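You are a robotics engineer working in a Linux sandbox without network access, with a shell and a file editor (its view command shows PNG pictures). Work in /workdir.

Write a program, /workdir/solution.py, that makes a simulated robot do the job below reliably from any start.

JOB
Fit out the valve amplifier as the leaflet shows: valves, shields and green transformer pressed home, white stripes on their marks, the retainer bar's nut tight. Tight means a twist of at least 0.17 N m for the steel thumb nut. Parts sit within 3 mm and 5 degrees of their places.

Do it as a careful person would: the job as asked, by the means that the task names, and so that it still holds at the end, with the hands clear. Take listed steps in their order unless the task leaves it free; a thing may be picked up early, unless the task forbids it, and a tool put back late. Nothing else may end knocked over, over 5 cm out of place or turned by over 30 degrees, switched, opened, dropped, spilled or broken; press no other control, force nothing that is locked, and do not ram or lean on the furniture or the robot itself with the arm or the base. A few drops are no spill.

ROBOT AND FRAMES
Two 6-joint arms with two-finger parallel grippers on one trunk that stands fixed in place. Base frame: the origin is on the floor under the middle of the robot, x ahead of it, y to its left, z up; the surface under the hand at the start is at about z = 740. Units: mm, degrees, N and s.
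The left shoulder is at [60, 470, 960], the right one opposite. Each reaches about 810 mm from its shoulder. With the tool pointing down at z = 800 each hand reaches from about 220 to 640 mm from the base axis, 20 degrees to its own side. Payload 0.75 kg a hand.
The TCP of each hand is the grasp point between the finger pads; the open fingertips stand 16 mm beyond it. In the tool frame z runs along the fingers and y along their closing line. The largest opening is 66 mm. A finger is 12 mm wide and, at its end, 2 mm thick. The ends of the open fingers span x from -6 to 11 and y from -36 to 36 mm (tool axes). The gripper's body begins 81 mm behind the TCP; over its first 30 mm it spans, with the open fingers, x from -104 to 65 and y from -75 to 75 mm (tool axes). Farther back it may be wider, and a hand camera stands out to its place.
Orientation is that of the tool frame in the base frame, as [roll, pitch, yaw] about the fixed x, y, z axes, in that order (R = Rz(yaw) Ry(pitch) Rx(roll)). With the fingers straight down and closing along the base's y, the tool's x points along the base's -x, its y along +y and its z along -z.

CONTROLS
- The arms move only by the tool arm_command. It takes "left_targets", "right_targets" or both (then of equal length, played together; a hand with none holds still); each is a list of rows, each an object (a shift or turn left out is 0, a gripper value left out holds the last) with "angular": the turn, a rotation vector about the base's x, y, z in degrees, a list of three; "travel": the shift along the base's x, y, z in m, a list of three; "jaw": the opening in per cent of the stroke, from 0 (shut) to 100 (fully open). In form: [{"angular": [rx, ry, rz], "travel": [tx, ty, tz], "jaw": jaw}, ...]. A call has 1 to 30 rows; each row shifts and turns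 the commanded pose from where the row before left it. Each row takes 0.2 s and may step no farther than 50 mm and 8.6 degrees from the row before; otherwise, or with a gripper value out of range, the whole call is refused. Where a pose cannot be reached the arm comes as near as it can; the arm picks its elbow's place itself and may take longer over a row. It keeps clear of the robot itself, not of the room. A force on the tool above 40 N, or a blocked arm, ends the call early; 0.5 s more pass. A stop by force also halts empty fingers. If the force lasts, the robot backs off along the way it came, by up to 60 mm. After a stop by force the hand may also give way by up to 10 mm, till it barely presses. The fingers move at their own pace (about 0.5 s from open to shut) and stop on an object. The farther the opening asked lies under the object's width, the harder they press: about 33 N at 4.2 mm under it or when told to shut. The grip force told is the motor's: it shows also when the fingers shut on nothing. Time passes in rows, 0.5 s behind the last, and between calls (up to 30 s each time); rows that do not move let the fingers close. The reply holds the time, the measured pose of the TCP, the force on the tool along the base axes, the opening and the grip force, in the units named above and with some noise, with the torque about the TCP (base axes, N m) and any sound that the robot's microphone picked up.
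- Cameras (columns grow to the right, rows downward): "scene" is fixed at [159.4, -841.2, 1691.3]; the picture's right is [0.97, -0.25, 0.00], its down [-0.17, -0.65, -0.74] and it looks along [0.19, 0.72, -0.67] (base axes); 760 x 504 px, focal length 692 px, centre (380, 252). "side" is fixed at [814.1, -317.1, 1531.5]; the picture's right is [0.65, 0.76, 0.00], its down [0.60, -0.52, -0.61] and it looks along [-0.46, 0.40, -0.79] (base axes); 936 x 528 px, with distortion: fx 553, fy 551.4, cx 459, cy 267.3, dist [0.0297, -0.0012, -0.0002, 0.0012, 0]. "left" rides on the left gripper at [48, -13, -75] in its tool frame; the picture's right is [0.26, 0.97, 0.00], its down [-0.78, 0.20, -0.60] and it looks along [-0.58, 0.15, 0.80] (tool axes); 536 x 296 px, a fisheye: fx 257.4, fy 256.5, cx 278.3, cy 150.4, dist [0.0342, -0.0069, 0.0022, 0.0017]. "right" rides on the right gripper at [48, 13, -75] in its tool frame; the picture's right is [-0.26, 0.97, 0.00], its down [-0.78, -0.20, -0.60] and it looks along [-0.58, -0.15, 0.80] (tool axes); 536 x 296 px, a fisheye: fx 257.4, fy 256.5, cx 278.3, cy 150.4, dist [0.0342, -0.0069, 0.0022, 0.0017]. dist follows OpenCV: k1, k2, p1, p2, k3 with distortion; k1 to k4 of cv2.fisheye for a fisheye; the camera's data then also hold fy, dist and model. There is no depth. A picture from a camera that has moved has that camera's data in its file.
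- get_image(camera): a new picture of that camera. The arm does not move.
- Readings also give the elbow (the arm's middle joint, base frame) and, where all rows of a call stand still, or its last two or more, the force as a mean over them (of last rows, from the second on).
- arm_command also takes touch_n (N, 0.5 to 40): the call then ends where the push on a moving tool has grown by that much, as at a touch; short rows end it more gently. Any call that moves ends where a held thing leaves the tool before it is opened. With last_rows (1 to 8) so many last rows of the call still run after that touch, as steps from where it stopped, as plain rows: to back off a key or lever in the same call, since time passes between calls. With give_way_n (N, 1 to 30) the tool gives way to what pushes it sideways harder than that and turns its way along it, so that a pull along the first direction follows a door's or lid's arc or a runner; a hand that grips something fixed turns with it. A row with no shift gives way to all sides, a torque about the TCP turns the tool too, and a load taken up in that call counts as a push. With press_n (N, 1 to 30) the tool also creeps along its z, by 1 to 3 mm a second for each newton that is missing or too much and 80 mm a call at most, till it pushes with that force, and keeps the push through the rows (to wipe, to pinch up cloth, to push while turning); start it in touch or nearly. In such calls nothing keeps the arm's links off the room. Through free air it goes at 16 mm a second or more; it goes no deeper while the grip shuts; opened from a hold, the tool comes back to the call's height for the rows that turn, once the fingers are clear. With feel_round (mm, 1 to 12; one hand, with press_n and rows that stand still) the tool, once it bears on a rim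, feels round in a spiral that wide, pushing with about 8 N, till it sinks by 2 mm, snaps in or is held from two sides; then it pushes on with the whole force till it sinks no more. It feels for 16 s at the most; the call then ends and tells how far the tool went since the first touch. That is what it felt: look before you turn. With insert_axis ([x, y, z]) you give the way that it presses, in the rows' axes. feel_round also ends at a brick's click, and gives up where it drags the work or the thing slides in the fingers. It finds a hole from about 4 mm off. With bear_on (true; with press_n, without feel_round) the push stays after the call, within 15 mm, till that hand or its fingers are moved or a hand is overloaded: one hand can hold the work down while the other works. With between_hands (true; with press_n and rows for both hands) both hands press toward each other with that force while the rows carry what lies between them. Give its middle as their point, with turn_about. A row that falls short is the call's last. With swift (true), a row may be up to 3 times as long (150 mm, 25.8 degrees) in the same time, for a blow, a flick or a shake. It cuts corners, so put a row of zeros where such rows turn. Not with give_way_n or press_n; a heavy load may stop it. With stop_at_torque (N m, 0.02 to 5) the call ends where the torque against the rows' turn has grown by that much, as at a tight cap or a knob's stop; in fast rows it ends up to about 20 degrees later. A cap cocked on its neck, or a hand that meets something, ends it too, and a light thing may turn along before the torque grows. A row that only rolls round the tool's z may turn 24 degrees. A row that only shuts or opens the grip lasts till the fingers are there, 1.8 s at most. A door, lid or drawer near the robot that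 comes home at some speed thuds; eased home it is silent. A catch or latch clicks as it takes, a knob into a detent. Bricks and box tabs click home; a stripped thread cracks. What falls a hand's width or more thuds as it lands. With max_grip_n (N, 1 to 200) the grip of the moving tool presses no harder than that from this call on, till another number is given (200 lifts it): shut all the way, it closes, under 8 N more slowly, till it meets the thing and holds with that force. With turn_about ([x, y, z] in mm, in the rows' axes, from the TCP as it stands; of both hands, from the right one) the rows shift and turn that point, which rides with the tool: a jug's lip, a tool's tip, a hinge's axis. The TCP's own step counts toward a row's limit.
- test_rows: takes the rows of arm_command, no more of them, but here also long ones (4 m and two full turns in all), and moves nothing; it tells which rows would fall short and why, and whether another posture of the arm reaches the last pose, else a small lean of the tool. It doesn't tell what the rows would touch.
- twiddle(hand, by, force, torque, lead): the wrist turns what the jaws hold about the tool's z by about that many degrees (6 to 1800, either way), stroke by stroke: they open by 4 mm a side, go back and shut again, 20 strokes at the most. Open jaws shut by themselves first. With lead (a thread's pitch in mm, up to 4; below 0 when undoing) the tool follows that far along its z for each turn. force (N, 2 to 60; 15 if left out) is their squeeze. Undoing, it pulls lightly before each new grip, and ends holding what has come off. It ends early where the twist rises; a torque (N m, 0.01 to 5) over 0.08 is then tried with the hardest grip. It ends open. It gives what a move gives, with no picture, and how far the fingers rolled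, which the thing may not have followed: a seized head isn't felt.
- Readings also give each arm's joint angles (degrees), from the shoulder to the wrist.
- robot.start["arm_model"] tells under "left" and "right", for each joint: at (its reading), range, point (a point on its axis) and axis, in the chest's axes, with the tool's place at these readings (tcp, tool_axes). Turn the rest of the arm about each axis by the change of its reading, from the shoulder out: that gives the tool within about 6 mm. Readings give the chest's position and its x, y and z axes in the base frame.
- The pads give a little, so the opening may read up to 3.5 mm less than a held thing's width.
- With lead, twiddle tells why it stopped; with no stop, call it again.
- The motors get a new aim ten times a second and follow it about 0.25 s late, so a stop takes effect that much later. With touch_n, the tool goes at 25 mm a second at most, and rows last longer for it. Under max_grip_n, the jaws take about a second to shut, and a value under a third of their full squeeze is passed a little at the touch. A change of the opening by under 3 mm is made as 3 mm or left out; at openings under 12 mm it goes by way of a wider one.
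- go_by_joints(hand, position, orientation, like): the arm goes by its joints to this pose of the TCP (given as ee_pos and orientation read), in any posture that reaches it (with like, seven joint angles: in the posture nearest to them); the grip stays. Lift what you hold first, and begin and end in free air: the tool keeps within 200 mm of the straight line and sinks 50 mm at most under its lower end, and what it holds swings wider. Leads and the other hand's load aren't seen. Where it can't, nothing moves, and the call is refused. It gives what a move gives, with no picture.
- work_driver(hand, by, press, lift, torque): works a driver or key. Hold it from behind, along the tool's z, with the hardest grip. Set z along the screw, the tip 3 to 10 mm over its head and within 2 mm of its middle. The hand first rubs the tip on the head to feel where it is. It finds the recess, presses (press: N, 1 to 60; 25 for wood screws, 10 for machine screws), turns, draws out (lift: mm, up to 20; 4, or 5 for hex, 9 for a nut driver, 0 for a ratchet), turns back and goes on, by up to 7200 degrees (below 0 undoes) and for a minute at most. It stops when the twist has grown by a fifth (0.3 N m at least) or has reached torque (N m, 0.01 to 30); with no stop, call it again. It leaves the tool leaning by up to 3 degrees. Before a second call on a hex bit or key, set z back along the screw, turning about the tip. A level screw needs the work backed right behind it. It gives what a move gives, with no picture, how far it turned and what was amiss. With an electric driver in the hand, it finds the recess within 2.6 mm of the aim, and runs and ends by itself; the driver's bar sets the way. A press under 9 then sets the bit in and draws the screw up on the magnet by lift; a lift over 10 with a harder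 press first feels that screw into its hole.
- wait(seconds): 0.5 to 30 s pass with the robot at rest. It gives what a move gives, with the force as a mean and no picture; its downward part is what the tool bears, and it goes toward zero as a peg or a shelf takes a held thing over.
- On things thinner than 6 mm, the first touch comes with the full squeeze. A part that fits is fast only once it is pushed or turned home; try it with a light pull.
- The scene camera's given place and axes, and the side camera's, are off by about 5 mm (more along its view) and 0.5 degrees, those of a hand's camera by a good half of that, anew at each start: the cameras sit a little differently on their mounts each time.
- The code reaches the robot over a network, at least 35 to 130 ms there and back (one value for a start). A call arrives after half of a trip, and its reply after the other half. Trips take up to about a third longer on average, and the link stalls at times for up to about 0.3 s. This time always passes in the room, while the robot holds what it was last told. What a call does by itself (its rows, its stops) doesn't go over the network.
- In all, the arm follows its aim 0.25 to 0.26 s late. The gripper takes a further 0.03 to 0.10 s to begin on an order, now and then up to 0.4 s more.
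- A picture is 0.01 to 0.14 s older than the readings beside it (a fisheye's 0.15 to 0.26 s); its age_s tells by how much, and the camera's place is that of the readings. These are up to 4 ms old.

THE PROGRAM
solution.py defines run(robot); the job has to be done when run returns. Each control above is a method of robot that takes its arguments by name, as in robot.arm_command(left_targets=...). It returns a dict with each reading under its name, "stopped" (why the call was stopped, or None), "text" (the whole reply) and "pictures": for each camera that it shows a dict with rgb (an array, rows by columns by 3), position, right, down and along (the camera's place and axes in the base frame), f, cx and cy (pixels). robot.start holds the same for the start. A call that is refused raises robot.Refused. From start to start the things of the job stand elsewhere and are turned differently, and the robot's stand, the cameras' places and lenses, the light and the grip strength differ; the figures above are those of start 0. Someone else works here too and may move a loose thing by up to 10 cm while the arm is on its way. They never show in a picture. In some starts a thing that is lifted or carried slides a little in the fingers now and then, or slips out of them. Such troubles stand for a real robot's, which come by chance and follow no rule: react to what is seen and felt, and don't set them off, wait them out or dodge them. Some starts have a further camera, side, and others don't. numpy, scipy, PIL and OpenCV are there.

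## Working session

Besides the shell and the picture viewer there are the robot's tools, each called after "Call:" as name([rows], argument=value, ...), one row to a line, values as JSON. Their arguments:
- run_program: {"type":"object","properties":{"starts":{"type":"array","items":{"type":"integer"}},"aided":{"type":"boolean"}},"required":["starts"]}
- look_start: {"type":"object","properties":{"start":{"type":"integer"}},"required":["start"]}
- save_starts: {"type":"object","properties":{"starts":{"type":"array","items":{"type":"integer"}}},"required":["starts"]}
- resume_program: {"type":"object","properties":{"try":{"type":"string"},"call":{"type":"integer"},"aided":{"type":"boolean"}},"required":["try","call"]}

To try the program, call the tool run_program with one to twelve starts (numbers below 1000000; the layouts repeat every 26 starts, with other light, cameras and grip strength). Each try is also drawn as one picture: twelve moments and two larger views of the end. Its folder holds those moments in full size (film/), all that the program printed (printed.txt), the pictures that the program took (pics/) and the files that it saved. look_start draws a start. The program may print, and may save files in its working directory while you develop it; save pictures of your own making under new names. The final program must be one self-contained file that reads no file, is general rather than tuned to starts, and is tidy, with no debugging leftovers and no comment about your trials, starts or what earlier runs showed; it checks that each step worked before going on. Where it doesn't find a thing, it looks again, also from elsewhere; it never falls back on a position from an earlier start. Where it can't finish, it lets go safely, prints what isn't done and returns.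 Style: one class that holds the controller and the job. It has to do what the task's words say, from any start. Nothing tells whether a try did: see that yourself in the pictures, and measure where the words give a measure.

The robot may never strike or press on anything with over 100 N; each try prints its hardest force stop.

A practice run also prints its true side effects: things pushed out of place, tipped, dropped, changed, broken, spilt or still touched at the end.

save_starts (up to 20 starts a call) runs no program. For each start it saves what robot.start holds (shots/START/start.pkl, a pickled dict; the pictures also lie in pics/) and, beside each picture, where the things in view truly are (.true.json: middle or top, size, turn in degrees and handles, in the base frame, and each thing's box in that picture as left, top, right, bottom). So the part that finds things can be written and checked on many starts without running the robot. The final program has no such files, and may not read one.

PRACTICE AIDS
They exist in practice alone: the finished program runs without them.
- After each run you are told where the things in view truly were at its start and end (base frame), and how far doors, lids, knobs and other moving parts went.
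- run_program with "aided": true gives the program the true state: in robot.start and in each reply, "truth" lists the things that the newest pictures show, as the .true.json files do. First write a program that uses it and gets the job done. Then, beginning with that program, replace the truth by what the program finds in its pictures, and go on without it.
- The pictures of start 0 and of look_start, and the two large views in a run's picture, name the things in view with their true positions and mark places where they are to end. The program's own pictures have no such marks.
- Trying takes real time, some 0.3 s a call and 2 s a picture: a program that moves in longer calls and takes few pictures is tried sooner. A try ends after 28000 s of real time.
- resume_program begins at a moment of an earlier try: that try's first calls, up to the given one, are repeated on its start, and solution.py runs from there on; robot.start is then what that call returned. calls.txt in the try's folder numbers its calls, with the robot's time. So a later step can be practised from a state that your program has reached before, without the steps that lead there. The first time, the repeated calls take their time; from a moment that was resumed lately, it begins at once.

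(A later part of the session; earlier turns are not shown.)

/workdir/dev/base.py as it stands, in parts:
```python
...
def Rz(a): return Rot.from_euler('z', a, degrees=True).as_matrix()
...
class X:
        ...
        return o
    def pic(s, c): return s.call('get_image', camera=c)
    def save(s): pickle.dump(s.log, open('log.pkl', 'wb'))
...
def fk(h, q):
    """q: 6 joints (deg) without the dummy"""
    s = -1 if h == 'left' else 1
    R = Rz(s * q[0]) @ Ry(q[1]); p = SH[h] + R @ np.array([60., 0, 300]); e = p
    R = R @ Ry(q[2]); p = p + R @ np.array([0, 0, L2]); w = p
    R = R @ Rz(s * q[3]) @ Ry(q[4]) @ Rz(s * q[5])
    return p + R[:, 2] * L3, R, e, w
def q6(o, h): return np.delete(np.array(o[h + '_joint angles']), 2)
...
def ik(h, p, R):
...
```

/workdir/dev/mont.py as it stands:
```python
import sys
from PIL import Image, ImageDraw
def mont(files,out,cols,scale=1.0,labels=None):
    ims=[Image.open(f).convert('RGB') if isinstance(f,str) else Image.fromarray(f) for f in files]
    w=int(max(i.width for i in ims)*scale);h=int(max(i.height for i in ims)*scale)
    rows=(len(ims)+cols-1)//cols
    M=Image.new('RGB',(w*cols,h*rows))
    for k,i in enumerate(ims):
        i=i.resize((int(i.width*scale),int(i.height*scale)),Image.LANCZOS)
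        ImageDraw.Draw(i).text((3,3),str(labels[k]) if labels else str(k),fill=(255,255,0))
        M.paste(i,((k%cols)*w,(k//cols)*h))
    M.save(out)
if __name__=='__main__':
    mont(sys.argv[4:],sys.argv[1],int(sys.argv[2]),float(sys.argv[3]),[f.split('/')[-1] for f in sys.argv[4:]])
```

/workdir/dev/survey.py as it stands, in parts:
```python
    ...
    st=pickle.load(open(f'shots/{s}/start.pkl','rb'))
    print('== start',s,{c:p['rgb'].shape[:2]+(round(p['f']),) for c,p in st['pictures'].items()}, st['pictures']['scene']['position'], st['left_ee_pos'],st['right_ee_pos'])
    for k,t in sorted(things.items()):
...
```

Call:
run_program(starts=[0], aided=true)

```text
start 0: the program ran to its end; ended at 102 s after 87 calls; force stops 0; side effects: none; picture: runs/005_start0/film.png
truly, at the start (base frame, mm): valve amplifier middle [461.0, 57.0, 822.0], turned -93.0 degrees; retainer bar middle [317.0, -125.0, 756.0], turned -80.0 degrees; large valve middle [610.0, -66.0, 787.0], turned -35.0 degrees; large valve middle [622.0, -154.0, 787.0], turned 85.0 degrees; small valve middle [604.0, -13.0, 768.0], turned -164.0 degrees; small valve middle [271.0, -24.0, 768.0], turned -52.0 degrees; small valve middle [561.0, -206.0, 768.0], turned 65.0 degrees; green transformer middle [393.0, -161.0, 781.0], turned -65.0 degrees; valve shield middle [309.0, 85.0, 773.0], turned 87.0 degrees; valve shield middle [326.0, 140.0, 773.0], turned -177.0 degrees; valve shield middle [342.0, 202.0, 773.0], turned 31.0 degrees; steel thumb nut middle [263.0, 230.0, 747.0], turned -92.0 degrees; orange block middle [410.0, 263.0, 765.0], turned -94.0 degrees; short cream block middle [330.0, 263.0, 752.0], turned -90.0 degrees; wooden rest middle [317.0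, -125.0, 746.0], turned 10.0 degrees; teal block middle [410.0, 337.0, 777.0], turned -98.0 degrees
truly, at the end (base frame, mm): valve amplifier middle [461.0, 57.0, 822.0], turned -93.0 degrees; retainer bar middle [317.0, -125.0, 756.0], turned -80.0 degrees; large valve middle [610.0, -66.0, 787.0], turned -35.0 degrees; large valve middle [622.0, -154.0, 787.0], turned 85.0 degrees; small valve middle [604.0, -13.0, 768.0], turned -164.0 degrees; small valve middle [271.0, -24.0, 768.0], turned -52.0 degrees; small valve middle [561.0, -206.0, 768.0], turned 65.0 degrees; green transformer middle [393.0, -161.0, 781.0], turned -65.0 degrees; valve shield middle [309.0, 85.0, 773.0], turned 87.0 degrees; valve shield middle [326.0, 140.0, 773.0], turned -177.0 degrees; valve shield middle [342.0, 202.0, 773.0], turned 31.0 degrees; steel thumb nut middle [263.0, 230.0, 747.0], turned -92.0 degrees; short cream block middle [330.0, 337.0, 752.0], turned -97.0 degrees; teal block middle [410.0, 337.0, 777.0], turned -98.0 degrees; short cream block middle [330.0, 263.0, 752.0], turned -90.0 degrees; orange block middle [410.0, 263.0, 765.0], turned -94.0 degrees
 None t 45.2
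go right [ 413.83  -36.4  1021.83] err [-0.43  2.1  -0.93] [ 0.03  0.61 -0.05] F [-13.5, -14.6, -7.8] None t 47.4
go right [ 327.12   16.27 1004.06] err [ 2.88 -1.47 -5.76] [-1.39 -0.37 -0.1 ] F [-3.4, -12.7, -5.3] None t 49.9
go right [435.61 -40.07 987.82] err [-2.71  1.17  4.18] [ 0.43  1.5  -0.37] F [-7.1, -6.2, -0.9] None t 52.7
go right [369.86  -5.88 956.41] err [  2.74  -1.92 -16.11] [-2.16  0.36  0.23] F [11.3, 17.4, 1.2] None t 55.1
go right [359.65 -49.26 950.27] err [-0.95  1.66  3.53] [ 0.55  0.81 -0.01] F [8.9, 14.2, -0.5] None t 56.9
go right [ 250 -400 1050] err [ 2.1  2.9 18.1] [ 0.1 -1.9  0.1] F [7.4, 3.9, 3.9] None t 60.1
go left [ 452.16  158.85 1004.38] err [ 3.04  1.45 -6.28] [0.06 1.17 0.1 ] F [-15.8, 11.2, -6.3] None t 63.5
go left [386.95  77.32 970.02] err [-1.55  0.28  1.18] [ 1.33 -0.77 -0.3 ] F [-6.4, 11.0, -2.3] None t 66.5
go left [381.59  76.71 982.33] err [-0.49 -2.41  0.57] [ 0.09 -0.05  0.04] F [-14.9, 17.6, -6.9] None t 68.1
go left [367.64  68.94 986.25] err [ 3.16  0.26 -9.95] [0.9  0.84 0.11] F [11.5, -15.7, 5.1] None t 69.7
go left [397.5  134.12 960.6 ] err [-2.4  -1.22 -1.1 ] [-0.67  1.78 -0.38] F [12.1, -11.9, 1.3] None t 72.3
go left [399.47  65.4  954.61] err [-0.87  3.7   9.69] [ 0.48 -1.5  -0.33] F [-11.9, 17.6, -5.7] None t 74.5
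go left [427.28 158.86 994.04] err [ 2.42 -4.06 -9.24] [ 0.55  2.08 -0.1 ] F [13.1, -10.1, 1.7] None t 77.3
go left [348.93  92.49 954.15] err [-0.33  2.71 14.15] [ 0.26 -1.95  0.2 ] F [-0.1, 4.1, 0.5] None t 79.7
go left [414.67  85.16 968.45] err [-3.27 -0.56 -4.75] [ 0.65  0.35 -0.08] F [-16.7, 17.9, -7.5] None t 82.0
go left [460.97 153.8  936.89] err [  0.23  -1.1  -12.09] [ 0.36  2.08 -0.22] F [16.2, -12.0, 0.9] None t 84.6
go left [418.86  78.79 979.88] err [ 1.74  1.81 10.82] [ 1.52 -1.47 -0.3 ] F [-14.0, 17.7, -7.7] None t 87.4
go left [471.72 133.44 962.97] err [-1.32 -0.84  0.73] [-0.01  1.13  0.43] F [-16.7, 9.6, -5.8] None t 90.2
go left [383.57  77.92 964.  ] err [ 2.03  1.18 -0.8 ] [ 1.28 -0.46 -0.27] F [-9.1, 15.1, -3.4] None t 93.6
go left [ 391.64  151.42 1015.84] err [ -0.84  -3.62 -13.14] [ 1.21  1.82 -0.16] F [-2.9, 2.0, -8.3] None t 95.8
go left [402.97  92.59 985.14] err [ 0.63  4.11 14.16] [-0.14 -2.06  0.2 ] F [-14.0, 16.8, -8.2] None t 97.8
go left [ 405.32  120.96 1012.79] err [  1.18  -5.16 -13.29] [1.21 1.43 0.17] F [15.5, -16.8, 5.7] None t 99.6
go left [ 250  400 1050] err [ 3.3  0.9 19.1] [ 0.19 -2.1  -0.4 ] F [7.9, -4.5, 5.0] None t 102.4
```

```bash
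cd /workdir; head -12 runs/005_start0/printed.txt; ls runs/005_start0/pics/*png | head -20 | xargs -n1 basename | tr '\n' ' '; python3 - <<'E'
import sys; sys.path.insert(0,'dev')
from base import *
from mont import mont
import cv2
L=pickle.load(open('runs/005_start0/log.pkl','rb'))
out=[];last=None
def proj(c,P):
    Q=(P-c['position'])@np.array([c['right'],c['down'],c['along']]).T
    x=Q[...,:2]/Q[...,2:]; r2=(x**2).sum(-1,keepdims=True); x=x*(1+c['dist'][0]*r2)
    return x*[c['f'],c['fy']]+[c['cx'],c['cy']]
for n,k,o in L:
    if 'right_ee_pos' in o: last=o
    if n=='get_image' and k['camera']=='side':
        c=o['pictures']['side']; p=np.array(last['right_ee_pos']); R=Rot.from_euler('xyz',last['right_orientation'],degrees=True).as_matrix()
        a=0 if abs(R[:,0]@c['along'])<0.5 else 1
        zz,aa=np.meshgrid(np.arange(-200,50,0.4),np.arange(-120,120,0.4))
        P=p+zz[...,None]*R[:,2]+aa[...,None]*R[:,a]
        uv=proj(c,P).astype(np.float32)
        im=cv2.remap(c['rgb'],uv[...,0],uv[...,1],cv2.INTER_CUBIC)
        im=(255*(im/255.)**0.5).astype(np.uint8).copy()
        for g in range(-200,50,20):
            x=int((g+200)/.4); cv2.line(im,(x,0),(x,600),(255,255,0) if g==0 else (0,200,255),1) if g%40==0 else None; cv2.putText(im,str(g),(x,590),0,.35,(255,255,0))
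        for g in range(-120,120,20):
            y=int((g+120)/.4); cv2.line(im,(0,y),(625,y),(255,255,0) if g==0 else (0,200,255),1) if g%40==0 else None; cv2.putText(im,str(g),(590,y),0,.35,(255,255,0))
        out.append(im); print(a,last['right_gripper_width'])
mont(out,'dev/v1.png',3)
E
```

```text
go left [ 250  400 1050] err [ 1.1 -1.4  5.5] [-0.4 -0.2 -0.1] F [8.9, -3.8, 4.6] None t 2.6
go right [ 450 -200 1150] err [  2.2   4.  -10.6] [-0.43  1.98  0.26] F [8.2, 6.7, 3.5] None t 4.9
go right [ 683.98 -111.84 1231.11] err [ 1.32 -2.56  4.19] [ 0.61  0.03 -1.56] F [-16.3, -5.3, -3.4] None t 7.3
go right [ 683.98 -111.84 1231.11] err [-0.08  1.54  2.59] [ 0.19 -0.52 -0.08] F [-18.3, -3.8, -2.3] None t 8.1
go right [ 683.98 -111.84 1231.11] err [  3.02   1.34 -14.51] [-1.14  1.69  1.23] F [-9.5, -1.3, -4.0] None t 15.2
go right [ 683.98 -111.84 1231.11] err [  5.92   0.74 -11.31] [-0.68  0.78 -0.01] F [21.2, 6.7, 1.1] None t 16.0
go right [ 380 -150 1050] err [-9.  -1.9 24.3] [-2.28 -2.1   0.27] F [10.1, 9.9, 4.1] None t 22.9
go right [425.2  -55.46 950.56] err [-5.8  -4.34  6.24] [ 0.93  0.49 -0.1 ] F [-11.7, -10.6, -3.1] None t 25.1
go right [417.53 -68.27 935.68] err [ -0.23  -0.03 -14.88] [-1.01  1.22  0.02] F [11.0, 11.9, -0.9] None t 26.5
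go right [353.41 -54.84 982.73] err [ 2.99 -1.26 -1.23] [-1.57 -1.    0.16] F [1.2, 0.0, -7.3] None t 28.3
go right [372.64 -34.44 976.98] err [-1.64  2.14 17.32] [ 1.7  -1.04 -0.24] F [-10.3, -14.7, -4.8] None t 29.7
go right [338.35  40.13 957.28] err [ 0.75 -1.83 -1.38] [-0.37 -0.09  0.01] F [-8.0, -21.2, -4.3] None t 31.8
000_left.png 000_right.png 000_scene.png 000_side.png 006_side.png 008_side.png 009_right.png 011_side.png 012_right.png 016_side.png 018_side.png 019_right.png 021_side.png 022_right.png 026_right.png 028_right.png 031_right.png 033_right.png 035_right.png 037_right.png 1 66.0
1 22.8
1 0.0
0 66.0
0 22.8
0 0.0
```

View /workdir/dev/v1.png

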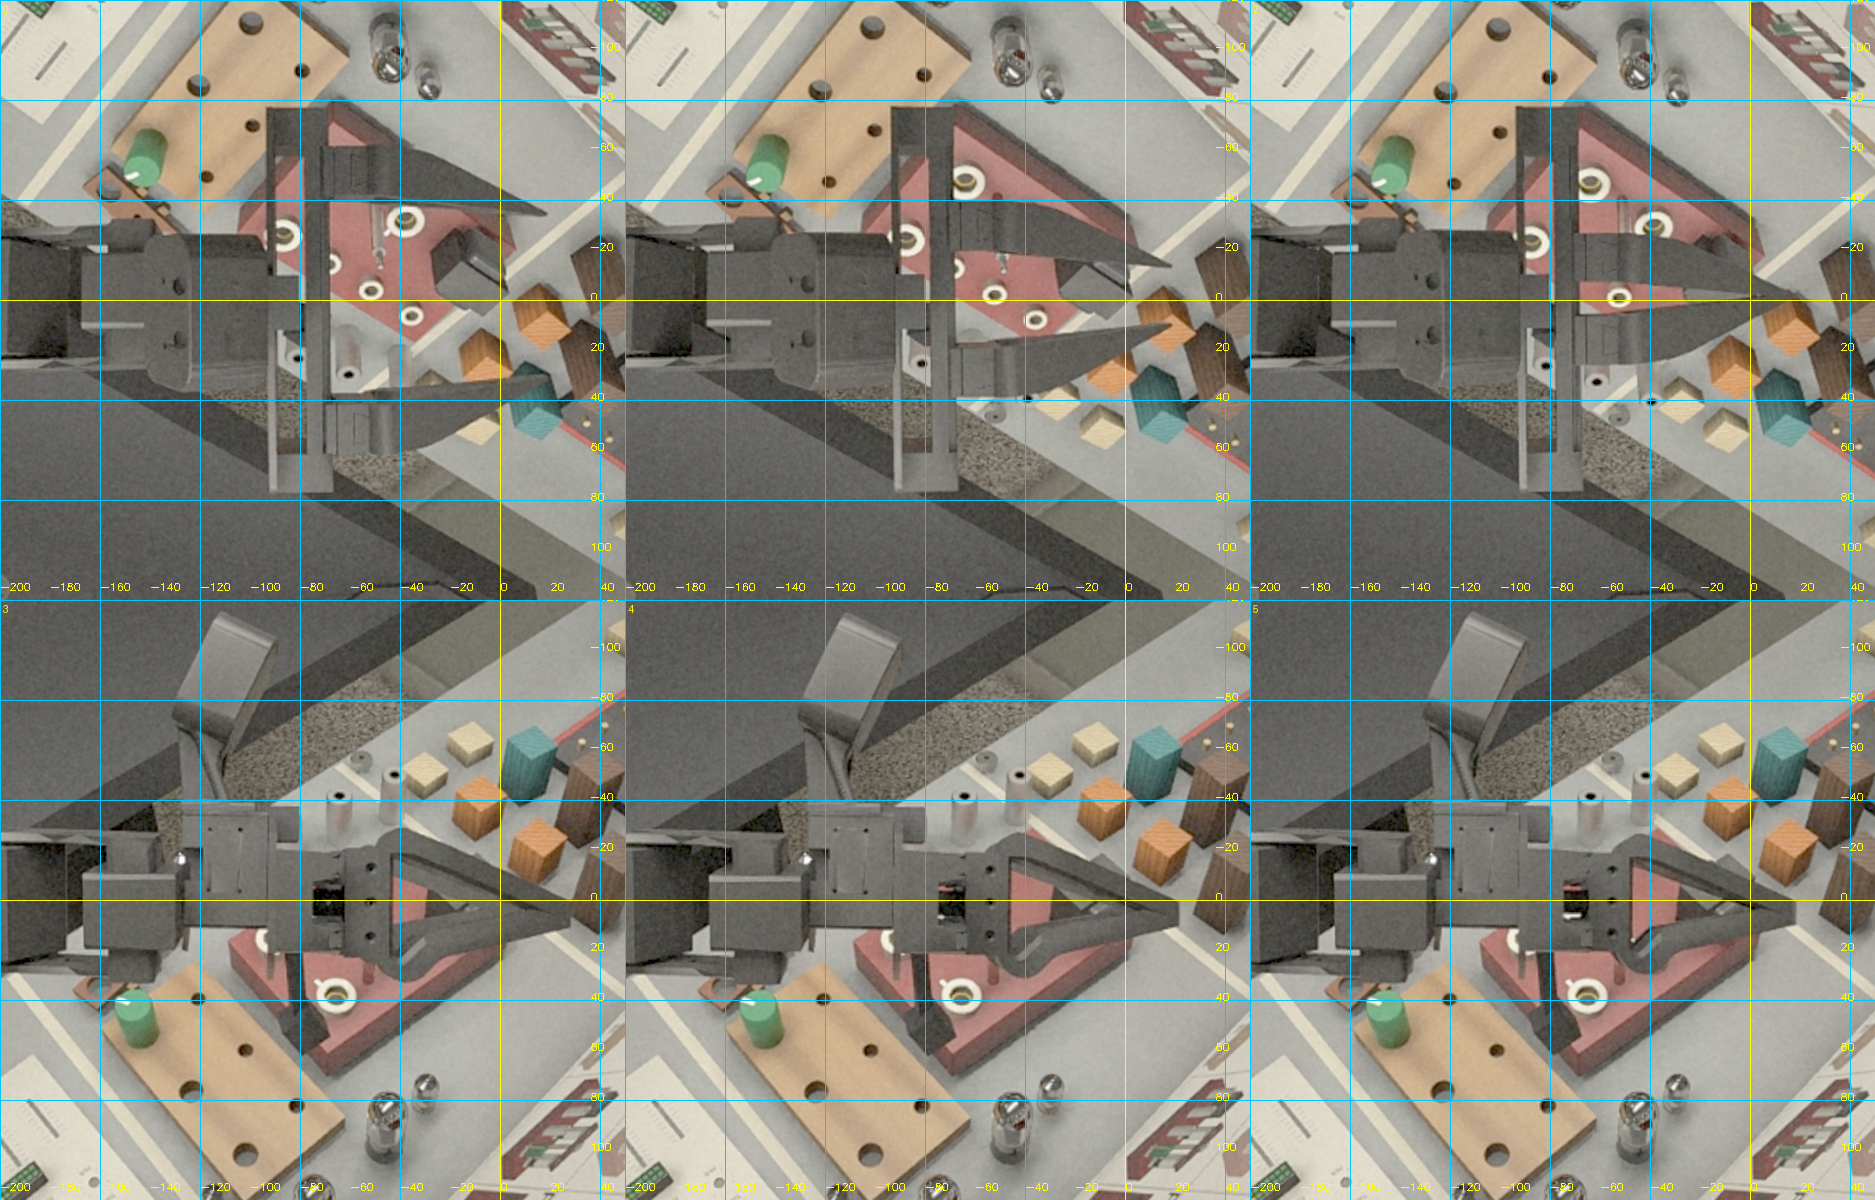

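```bash
cd /workdir; python3 - <<'E'
import sys; sys.path.insert(0,'dev')
from base import *
from mont import mont
import cv2
L=pickle.load(open('runs/005_start0/log.pkl','rb'))
ims=[o['pictures'][k['camera']]['rgb'] for n,k,o in L if n=='get_image' and k['camera']!='side']
mont([ims[i] for i in (0,1,4,5,8,12,20,23)],'dev/v1.png',2,1.7)
cmd={}
for h in ('left','right'):
    o=L[0][2]; cmd[h]=[np.array(o[h+'_ee_pos']),Rot.from_euler('xyz',o[h+'_orientation'],degrees=True).as_matrix(),q6(o,h)]
for n,k,o in L[1:]:
    if n!='arm_command': continue
    for h in ('left','right'):
        if h+'_targets' in k:
            for r in k[h+'_targets']:
                cmd[h][0]=cmd[h][0]+1000*np.array(r.get('travel',[0,0,0])); cmd[h][1]=Rot.from_rotvec(r.get('angular',[0,0,0]),degrees=True).as_matrix()@cmd[h][1]
            s=ik(h,*cmd[h][:2]); pm=np.array(o[h+'_ee_pos']); Rm=Rot.from_euler('xyz',o[h+'_orientation'],degrees=True).as_matrix()
            if s: print(h[0],'dq',(q6(o,h)-cmd[h][2]).round(0),'err',((q6(o,h)-s[0]+180)%360-180).round(1),(pm-cmd[h][0]).round(0))
            cmd[h][2]=q6(o,h)
E
```

```text
l dq [-31. -44.  44.   0.  -1. -31.] err [-0.   0.2 -1.2  0.3  0.7 -0.1] [ 1. -1.  5.]
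r dq [-17.  -5.   2.   6. -35. -58.] err [-0.   1.8 -0.8  0.8  1.1 -0.2] [  2.   4. -10.]
r dq [-10.  43. -55.  50. -29.  -5.] err [-0.1  1.6 -2.  -1.1  0.7  1.9] [ 4.  1. -6.]
r dq [-0.  1. -2.  1.  2. -1.] err [ 0.   2.4 -3.6 -1.6  0.7  2.4] [ 3.  3. -4.]
r dq [-0.  0. -1.  1.  0. -1.] err [-0.1  2.9 -4.2 -0.9  1.2  1.7] [ 4.  3. -6.]
r dq [ 0. -0.  0. -0. -0.  1.] err [-0.1  2.8 -4.  -1.4  1.1  2.5] [ 5.  3. -7.]
r dq [ -0.   1.  -0.  -1.   2. -89.] err [-0.3  4.4 -5.5 -3.6  3.1  4.8] [  8.   4. -21.]
r dq [ 0.  0. -0. -1. -2.  0.] err [-0.5  5.8 -6.8 -5.   3.8  6. ] [ 14.   5. -32.]
r dq [ 0. -0.  0.  0. -0. -0.] err [-0.5  5.7 -6.5 -4.7  3.5  5.7] [ 14.   5. -32.]
r dq [ 0. -0.  0. -0.  0.  0.] err [-0.5  5.5 -6.4 -4.8  3.5  5.7] [ 14.   4. -32.]
r dq [ 26. -42.  60. -61.  39. 112.] err [-0.7  1.7 -0.9  0.8  0.2 -1. ] [ 5.  2. -7.]
r dq [ -3.  24. -12.  17.  -9. -38.] err [-0.4  0.3 -0.2  1.   0.9 -0.7] [-1. -2. -1.]
r dq [ -1.  -5.  18.   7. -23.  -2.] err [-0.6  1.9 -0.3  1.8  1.1 -1.7] [ -1.  -2. -16.]
r dq [ 14.  -6.  -6. -28.  18.  54.] err [-0.7  1.4  0.7  1.2 -0.4 -1.3] [  2.  -3. -17.]
r dq [ -2.  10. -21.   7.  18.  -6.] err [-0.3 -0.1  0.3  0.7 -0.3 -0.5] [-0. -1.  0.]
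r dq [ 12.  14. -16. -15.   6.  47.] err [-0.3 -0.8  1.8  0.3 -1.2 -0.1] [ 1. -3. -1.]
r dq [ -5.  -0.  -4.   6.   3. -13.] err [-0.1  0.3  0.9  0.2 -0.7 -0.1] [-0. -1. -7.]
r dq [ -21.    1.   -0.   28.    0. -102.] err [-0.4  1.4 -1.8  0.8  2.   0.3] [-1. -1. -3.]
r dq [ 15. -10.  19. -19. -10.  64.] err [-0.7  2.1 -0.3  1.2 -0.4 -0.9] [  3.   0. -19.]
r dq [ -1. -18.  34.  -3. -39.  -1.] err [-0.3  1.6 -0.   2.   0.  -1.7] [ -1.   1. -15.]
r dq [-18.  -0.  -5.  28.  18. -58.] err [-0.2  0.   0.2  1.2  0.7 -0.7] [-4. -0. -0.]
r dq [ 29.   2.   2. -48.  -7.  98.] err [-0.3 -0.7  1.2  0.6 -1.  -0.4] [-1. -3. -0.]
r dq [-17.  16. -40.  32.  32. -69.] err [-0.3  0.1  0.2  1.2  0.4 -0.4] [-2. -1. -1.]
r dq [ 19.  -4.  12. -28. -10.  70.] err [-0.3  0.1  1.1  0.2 -0.8 -0.2] [ 1. -2. -7.]
r dq [-22.  11. -21.  30.  16. -82.] err [-0.4  0.4 -0.1  1.   0.6 -0.1] [-2. -1. -3.]
r dq [ 13.  -6.  21. -18. -19.  60.] err [-0.5  1.4  1.   0.8 -0.8 -0.8] [  1.  -3. -19.]
r dq [ -4. -16.  26.   9. -23. -25.] err [-0.4  1.6  0.2  1.5 -0.  -1.3] [  0.  -1. -15.]
r dq [-34. -47.  24.   0.  49.  17.] err [-0.5  0.4 -0.8  0.7  0.  -0.5] [2. 2. 3.]
l dq [ 13.  51. -44.  14. -17. -71.] err [-0.6  0.8 -1.1  1.   1.8 -0.3] [ 1.  2. -1.]
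l dq [ 23.  -0.   6. -28. -10.  93.] err [-0.2 -0.6  0.8  0.2 -0.5 -0.5] [-1.  3.  1.]
l dq [ -4.   9. -19.  13.  22.  -7.] err [ 0.1 -0.4  0.5  0.1 -0.3 -0.2] [-2.  0.  1.]
l dq [ 2.  0.  1. -2. -1. 19.] err [-0.2  1.2 -0.2  0.2  0.1 -0.4] [ 2.  1. -9.]
l dq [-10. -18.  34.   8. -35. -61.] err [-0.4  1.5 -0.4  1.3  0.5 -1.1] [ -1.  -1. -10.]
l dq [  9.  18. -31. -12.  26.  48.] err [-0.1 -0.8  1.4  0.3 -0.8 -0.5] [-2.  3. -0.]
l dq [-18. -16.  23.  24. -17. -82.] err [-0.4  2.  -1.2  1.   1.7 -0.8] [  1.  -1. -10.]
l dq [ 26.  -6.  15. -47. -16.  96.] err [-0.5 -1.   0.5  0.8 -0.9 -1.2] [0. 2. 5.]
l dq [-13.  27. -49.  30.  45. -54.] err [-0.2 -0.4  0.6  0.8 -0.  -0.3] [-3.  1. -0.]
l dq [-16.  -7.  21.  17. -20. -70.] err [-0.2  2.2 -1.3  0.7  2.  -0.3] [ -3.   0. -12.]
l dq [ 16.   2. -18. -21.  14.  82.] err [-0.4 -0.5  1.2  0.9 -0.8 -0.6] [-1.  2. -1.]
l dq [-16.  -2.  10.  22. -10. -77.] err [-0.3  0.8 -1.1  0.8  1.9  0.1] [-2.  1. -1.]
l dq [ 21.  -6.   9. -29.  -5. 105.] err [-0.4 -0.6  1.1  0.4 -1.1 -0.6] [-0.  2. -1.]
l dq [-11.  -7.   2.  13.  10. -52.] err [-0.2  1.9 -0.1  1.   0.3 -0.6] [ -1.  -1. -15.]
l dq [  5.  13. -19.  -4.  10.  36.] err [-0.3 -0.6  1.3  0.5 -0.9 -0.3] [-0.  3. -0.]
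l dq [ -3.  -3.   5.   2.  -2. -28.] err [-0.2  2.2 -0.9  0.9  0.6 -0.1] [  1.  -2. -14.]
l dq [-25. -57.  52.  -1.   5.  21.] err [-0.5  0.7 -1.5  0.5  0.3 -0.6] [ 4. -2.  5.]
```

View /workdir/dev/v1.png

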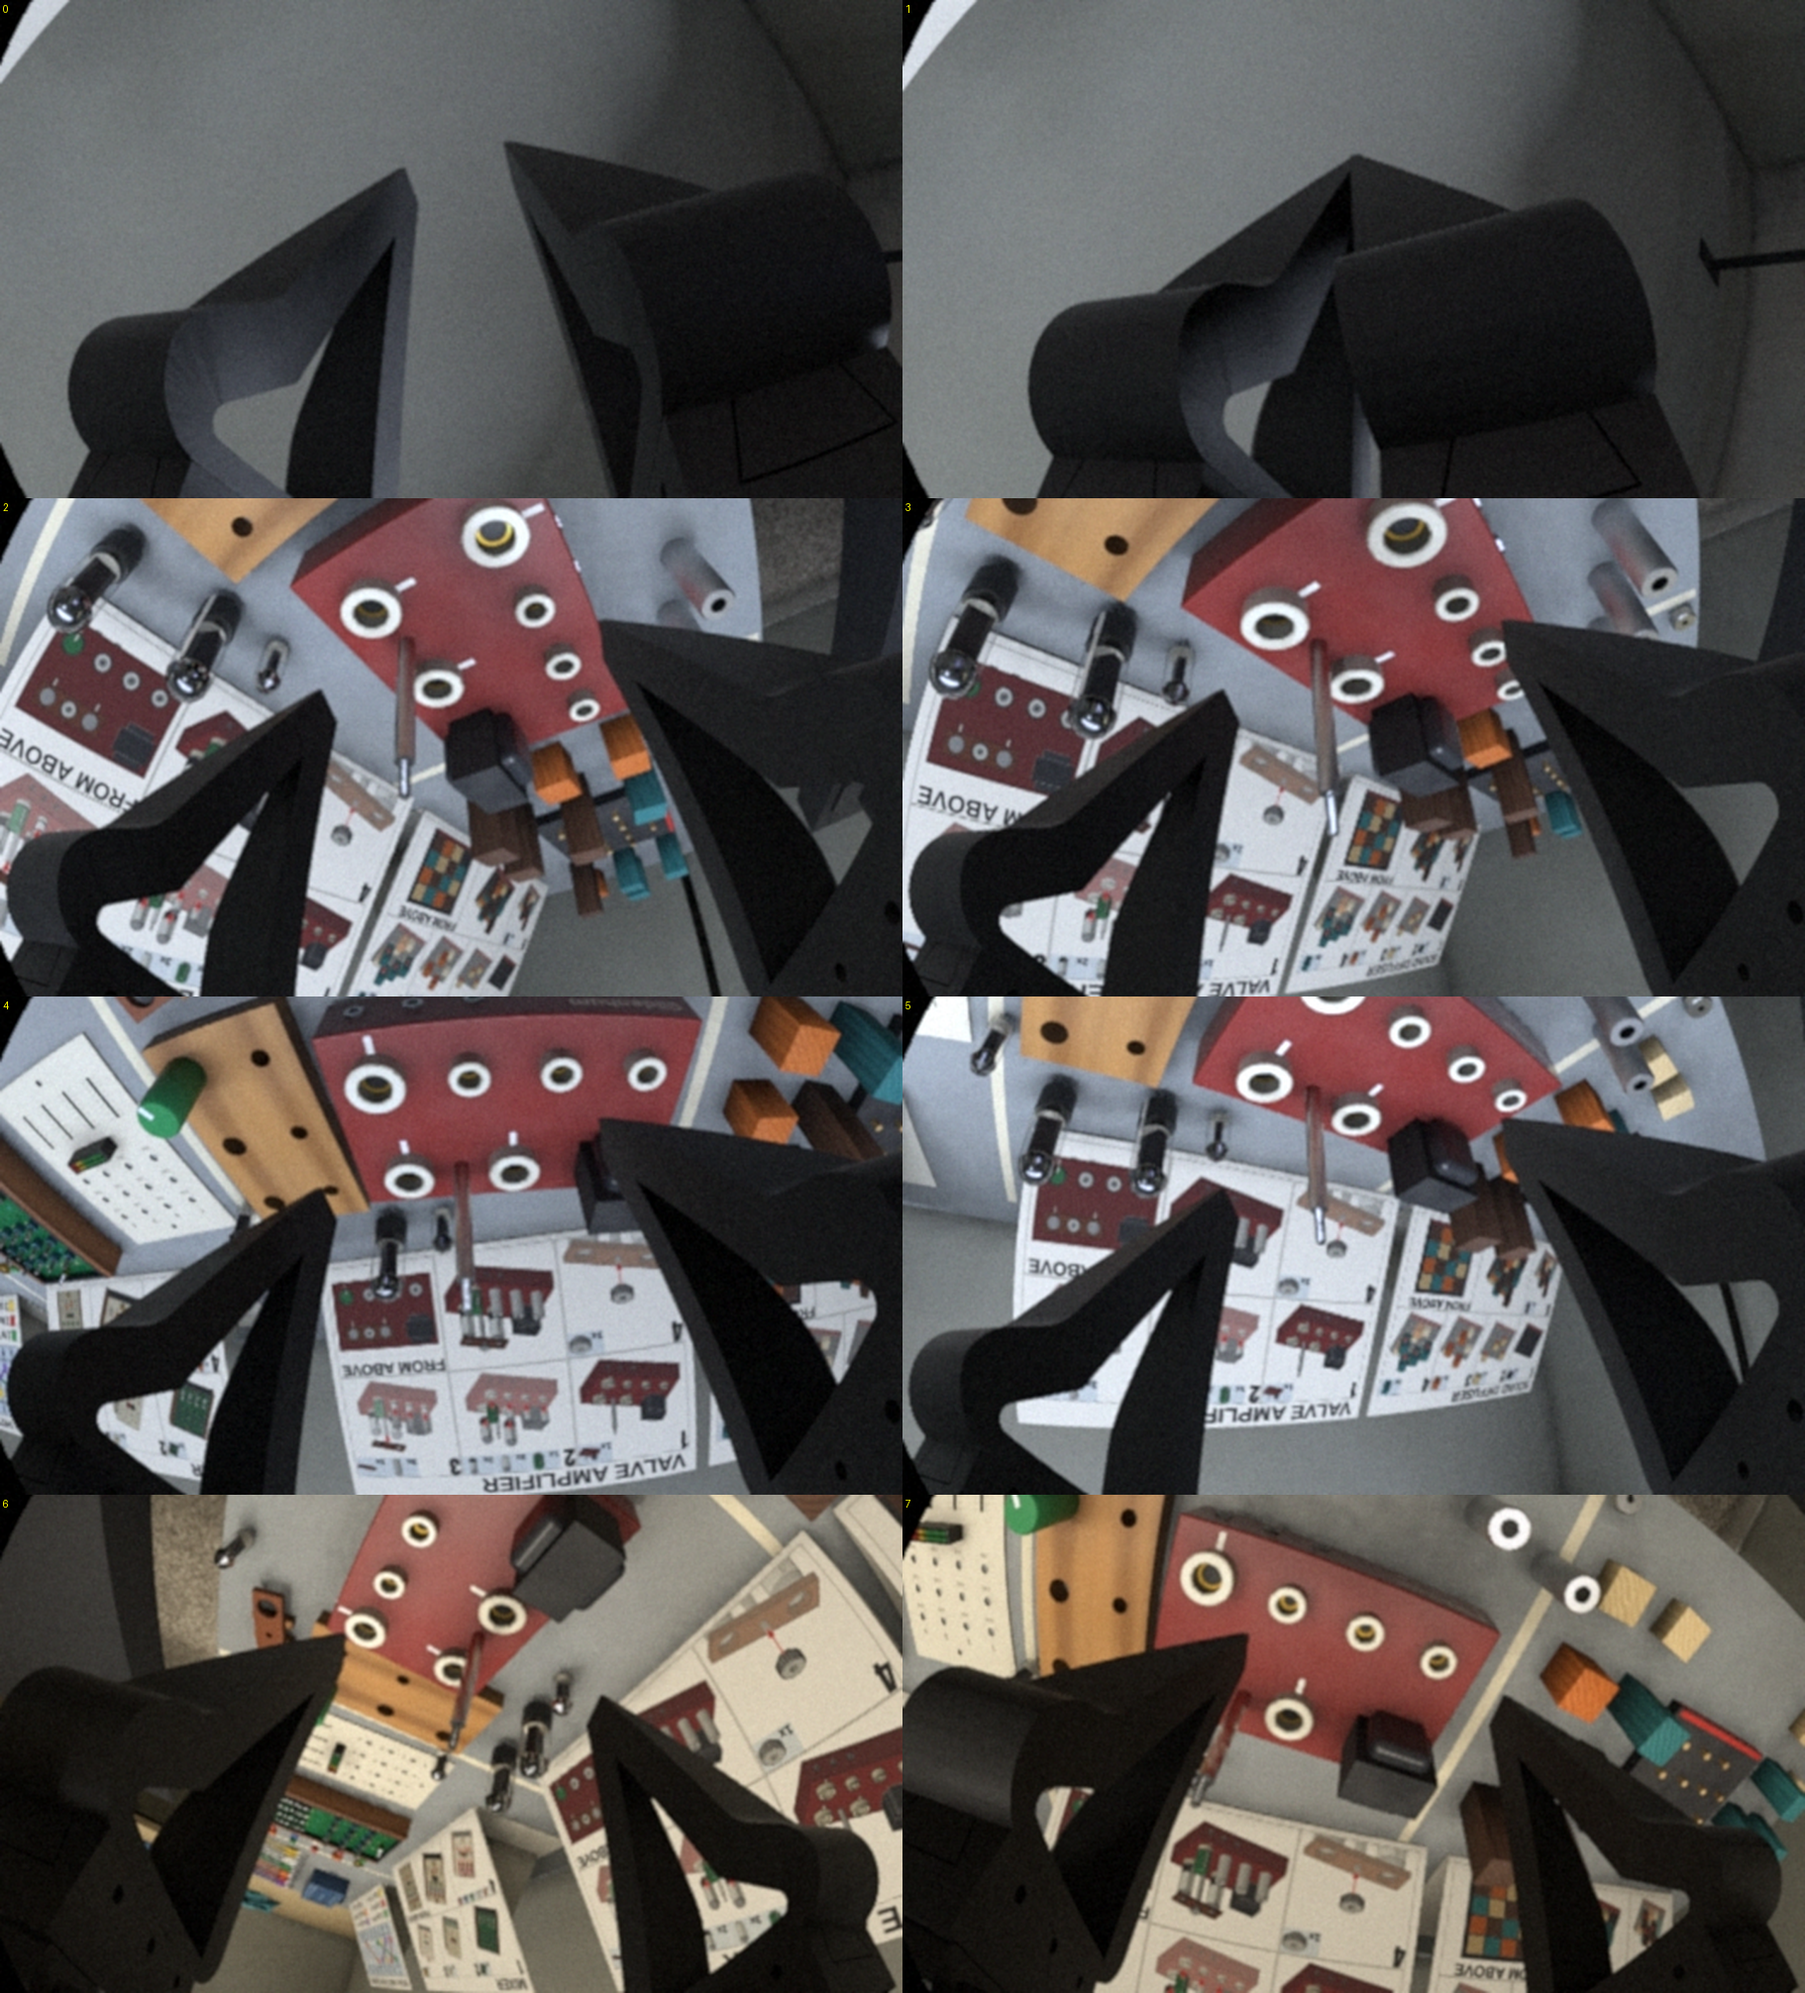

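```bash
cd /workdir; cat > dev/cam.py <<'E'
import numpy as np, cv2
class Cam:
    def __init__(s, c):
        s.rgb = c['rgb']; s.p = np.array(c['position'], float)
        U, _, V = np.linalg.svd(np.array([c['right'], c['down'], c['along']], float).T); s.R = U @ V
        s.f = np.array([c['f'], c.get('fy', c['f'])]); s.c = np.array([c['cx'], c['cy']], float)
        s.k = np.array(c.get('dist', np.zeros(5)), float); s.fish = c.get('model') == 'fisheye'
    def pc(s, Q):
        if s.fish:
            r = np.hypot(Q[..., 0], Q[..., 1]) + 1e-9; t = np.arctan2(r, Q[..., 2]); t2 = t * t; k = s.k
            return Q[..., :2] * (t * (1 + t2 * (k[0] + t2 * (k[1] + t2 * (k[2] + t2 * k[3])))) / r)[..., None] * s.f + s.c
        x = Q[..., :2] / Q[..., 2:]; r2 = (x * x).sum(-1, keepdims=True)
        return x * (1 + r2 * (s.k[0] + r2 * s.k[1])) * s.f + s.c
    def proj(s, P, p=None, R=None):
        return s.pc((np.asarray(P, float) - (s.p if p is None else p)) @ (s.R if R is None else R))
    def rc(s, uv):
        x = (np.asarray(uv, float) - s.c) / s.f; d = np.linalg.norm(x, axis=-1) + 1e-12; t = d.copy(); k = s.k
        for _ in range(8):
            t2 = t * t
            t = d / (1 + t2 * (k[0] + t2 * (k[1] + (t2 * (k[2] + t2 * k[3]) if s.fish else 0))))
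        if not s.fish: t = np.arctan(t)
        return np.concatenate([x * (np.sin(t) / d)[..., None], np.cos(t)[..., None]], -1)
    def plane(s, uv, z):
        r = s.rc(uv) @ s.R.T
        return s.p + r * ((z - s.p[2]) / r[..., 2:])
E
cat > dev/ba1.py <<'E'
import sys; sys.path.insert(0,'dev')
from base import *
from cam import Cam
import cv2, itertools
from scipy.optimize import least_squares
L=pickle.load(open('runs/005_start0/log.pkl','rb'))
V=[];last=None
S0=np.array([[80,-42],[20,-42],[-30,-42],[-80,-42],[80,35],[6,35]],float)
A=np.array([461,57,0.]);RA=Rz(-93)
def rings(rgb):
    f=rgb.astype(np.float32); m=f.min(2); red=(f[...,0]>1.5*f[...,1])&(f[...,0]>1.3*f[...,2])&(f[...,2]>0.8*f[...,1])&(f[...,0]>60)
    big=cv2.resize(m,None,fx=3,fy=3,interpolation=cv2.INTER_CUBIC)
    out=[]
    cs,hi=cv2.findContours((big>0.72*np.percentile(m,99.7)).astype(np.uint8),cv2.RETR_CCOMP,cv2.CHAIN_APPROX_NONE)
    for c,h in zip(cs,hi[0]):
        if h[3]<0 or len(c)<25: continue
        o=cs[h[3]]
        if cv2.contourArea(o)>12*cv2.contourArea(c): continue
        e=cv2.fitEllipse(c)
        if abs(np.pi*e[1][0]*e[1][1]/4/cv2.contourArea(c)-1)>0.08: continue
        ce=(np.array(e[0])+.5)/3-.5; r=max(e[1])/6
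        a=np.linspace(0,6.28,24); q=(ce+2.6*r*np.c_[np.cos(a),np.sin(a)]).astype(int); q=np.clip(q,0,[535,295])
        if red[q[:,1],q[:,0]].mean()>.3: out.append((ce,(c[:,0]+.5)/3-.5,(o[:,0]+.5)/3-.5))
    return out
for n,k,o in L:
    if 'right_ee_pos' in o: last=o
    if n=='get_image' and k['camera']!='side' and last['t']>24:
        h=k['camera']; c=Cam(o['pictures'][h]); rs=rings(c.rgb)
        if len(rs)<2: continue
        P=(c.plane(np.array([r[0] for r in rs]),797)-A)@RA
        best=min(((np.minimum(np.linalg.norm((P[:,None,:2]-P[i,:2]+S0[j])-S0,axis=2).min(1),20).sum()+.2*np.linalg.norm(P[i,:2]-S0[j]),i,j) for i in range(len(P)) for j in range(6)))
        D=np.linalg.norm((P[:,None,:2]-P[best[1],:2]+S0[best[2]])-S0,axis=2)
        obs=[(D[i].argmin(),rs[i]) for i in range(len(P)) if D[i].min()<20]
        V.append(dict(h=h,c=c,obs=obs,q=q6(last,h),p=np.array(last[h+'_ee_pos']),R=Rot.from_euler('xyz',last[h+'_orientation'],degrees=True).as_matrix(),o=last))
        print(h,len(obs),(P[best[1],:2]-S0[best[2]]),round(best[0]))
pickle.dump(V,open('dev/V.pkl','wb'))
def campose(v,e):
    h=v['h']; p0,R0,_,_=fk(h,v['q']); p1,R1,_,_=fk(h,v['q']+e[:6])
    dR=R1@R0.T; c=v['c']
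    p=p1+dR@(c.p-p0); R=dR@c.R
    return p+R@e[6:9],R@Rot.from_rotvec(e[9:12],degrees=True).as_matrix()
def res(x):
    S=np.c_[x[:12].reshape(6,2),x[12+np.array([0,1,1,1,0,0])]]; W=A+S@RA.T; r=[]
    for v in V:
        p,R=campose(v,x[14:26] if v['h']=='left' else x[26:38])
        for j,o in v['obs']: r+=list(v['c'].proj(W[j],p,R)-o[0])
    pr=np.array([3]*6+[3]*3+[.5]*3)
    return np.r_[r,x[14:26]/pr,x[26:38]/pr]
x=least_squares(res,np.r_[S0.ravel(),797,797,np.zeros(24)],loss='soft_l1').x
print(x[:12].reshape(6,2),x[12:14]);print(x[14:26]);print(x[26:38]); r=res(x)[:-24]; print(np.std(r),np.median(abs(r)),abs(r).max())
E
python3 dev/ba1.py
```

```text
right 6 [-20.19   3.49] 46
right 4 [-14.8    6.49] 47
right 4 [-18.16   4.45] 29
right 5 [-15.34  -1.16] 28
right 6 [-13.76  -4.49] 31
right 6 [-11.83  -4.19] 33
right 5 [-19.54   0.1 ] 32
right 5 [-14.25   0.16] 29
right 5 [-18.75   4.6 ] 36
right 5 [-26.7   10.02] 42
right 6 [-13.21  -2.02] 33
right 5 [-19.15   5.64] 32
right 6 [-15.5   -5.24] 31
right 5 [-17.45  -0.36] 35
right 4 [-14.47   1.86] 27
right 6 [-17.96   6.04] 45
left 4 [-6.52  1.61] 23
left 5 [ 6.5  15.12] 36
left 5 [ 6.36 12.  ] 30
left 5 [ 6.54 12.75] 31
left 6 [5.89 7.06] 40
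left 5 [ 4.77 12.59] 32
left 5 [-3.82 -0.36] 29
left 6 [14.22 16.01] 49
left 5 [4.98 8.86] 22
left 4 [-3.8   0.55] 27
left 6 [ 2.25 12.17] 33
left 3 [44.57  2.33] 17
left 5 [ 6.49 13.57] 34
left 5 [3.72 6.35] 22
left 5 [ 3.6  10.54] 28
left 5 [3.27 8.95] 22
[[ 81.18 -44.53]
 [ 27.31 -44.46]
 [-24.58 -44.31]
 [-76.55 -44.13]
 [ 75.35  37.38]
 [  1.52  37.7 ]] [801.54 802.01]
[-1.21  0.2  -0.37  3.06  1.06  3.15 -0.04  0.35 -7.4  -0.36  0.05 -0.05]
[ 0.11  0.27 -0.02 -1.58  1.73 -0.44  0.85  1.97  3.06 -0.14  0.16  0.08]
4.049634993255939 0.14720455943367128 48.251898511013756
```

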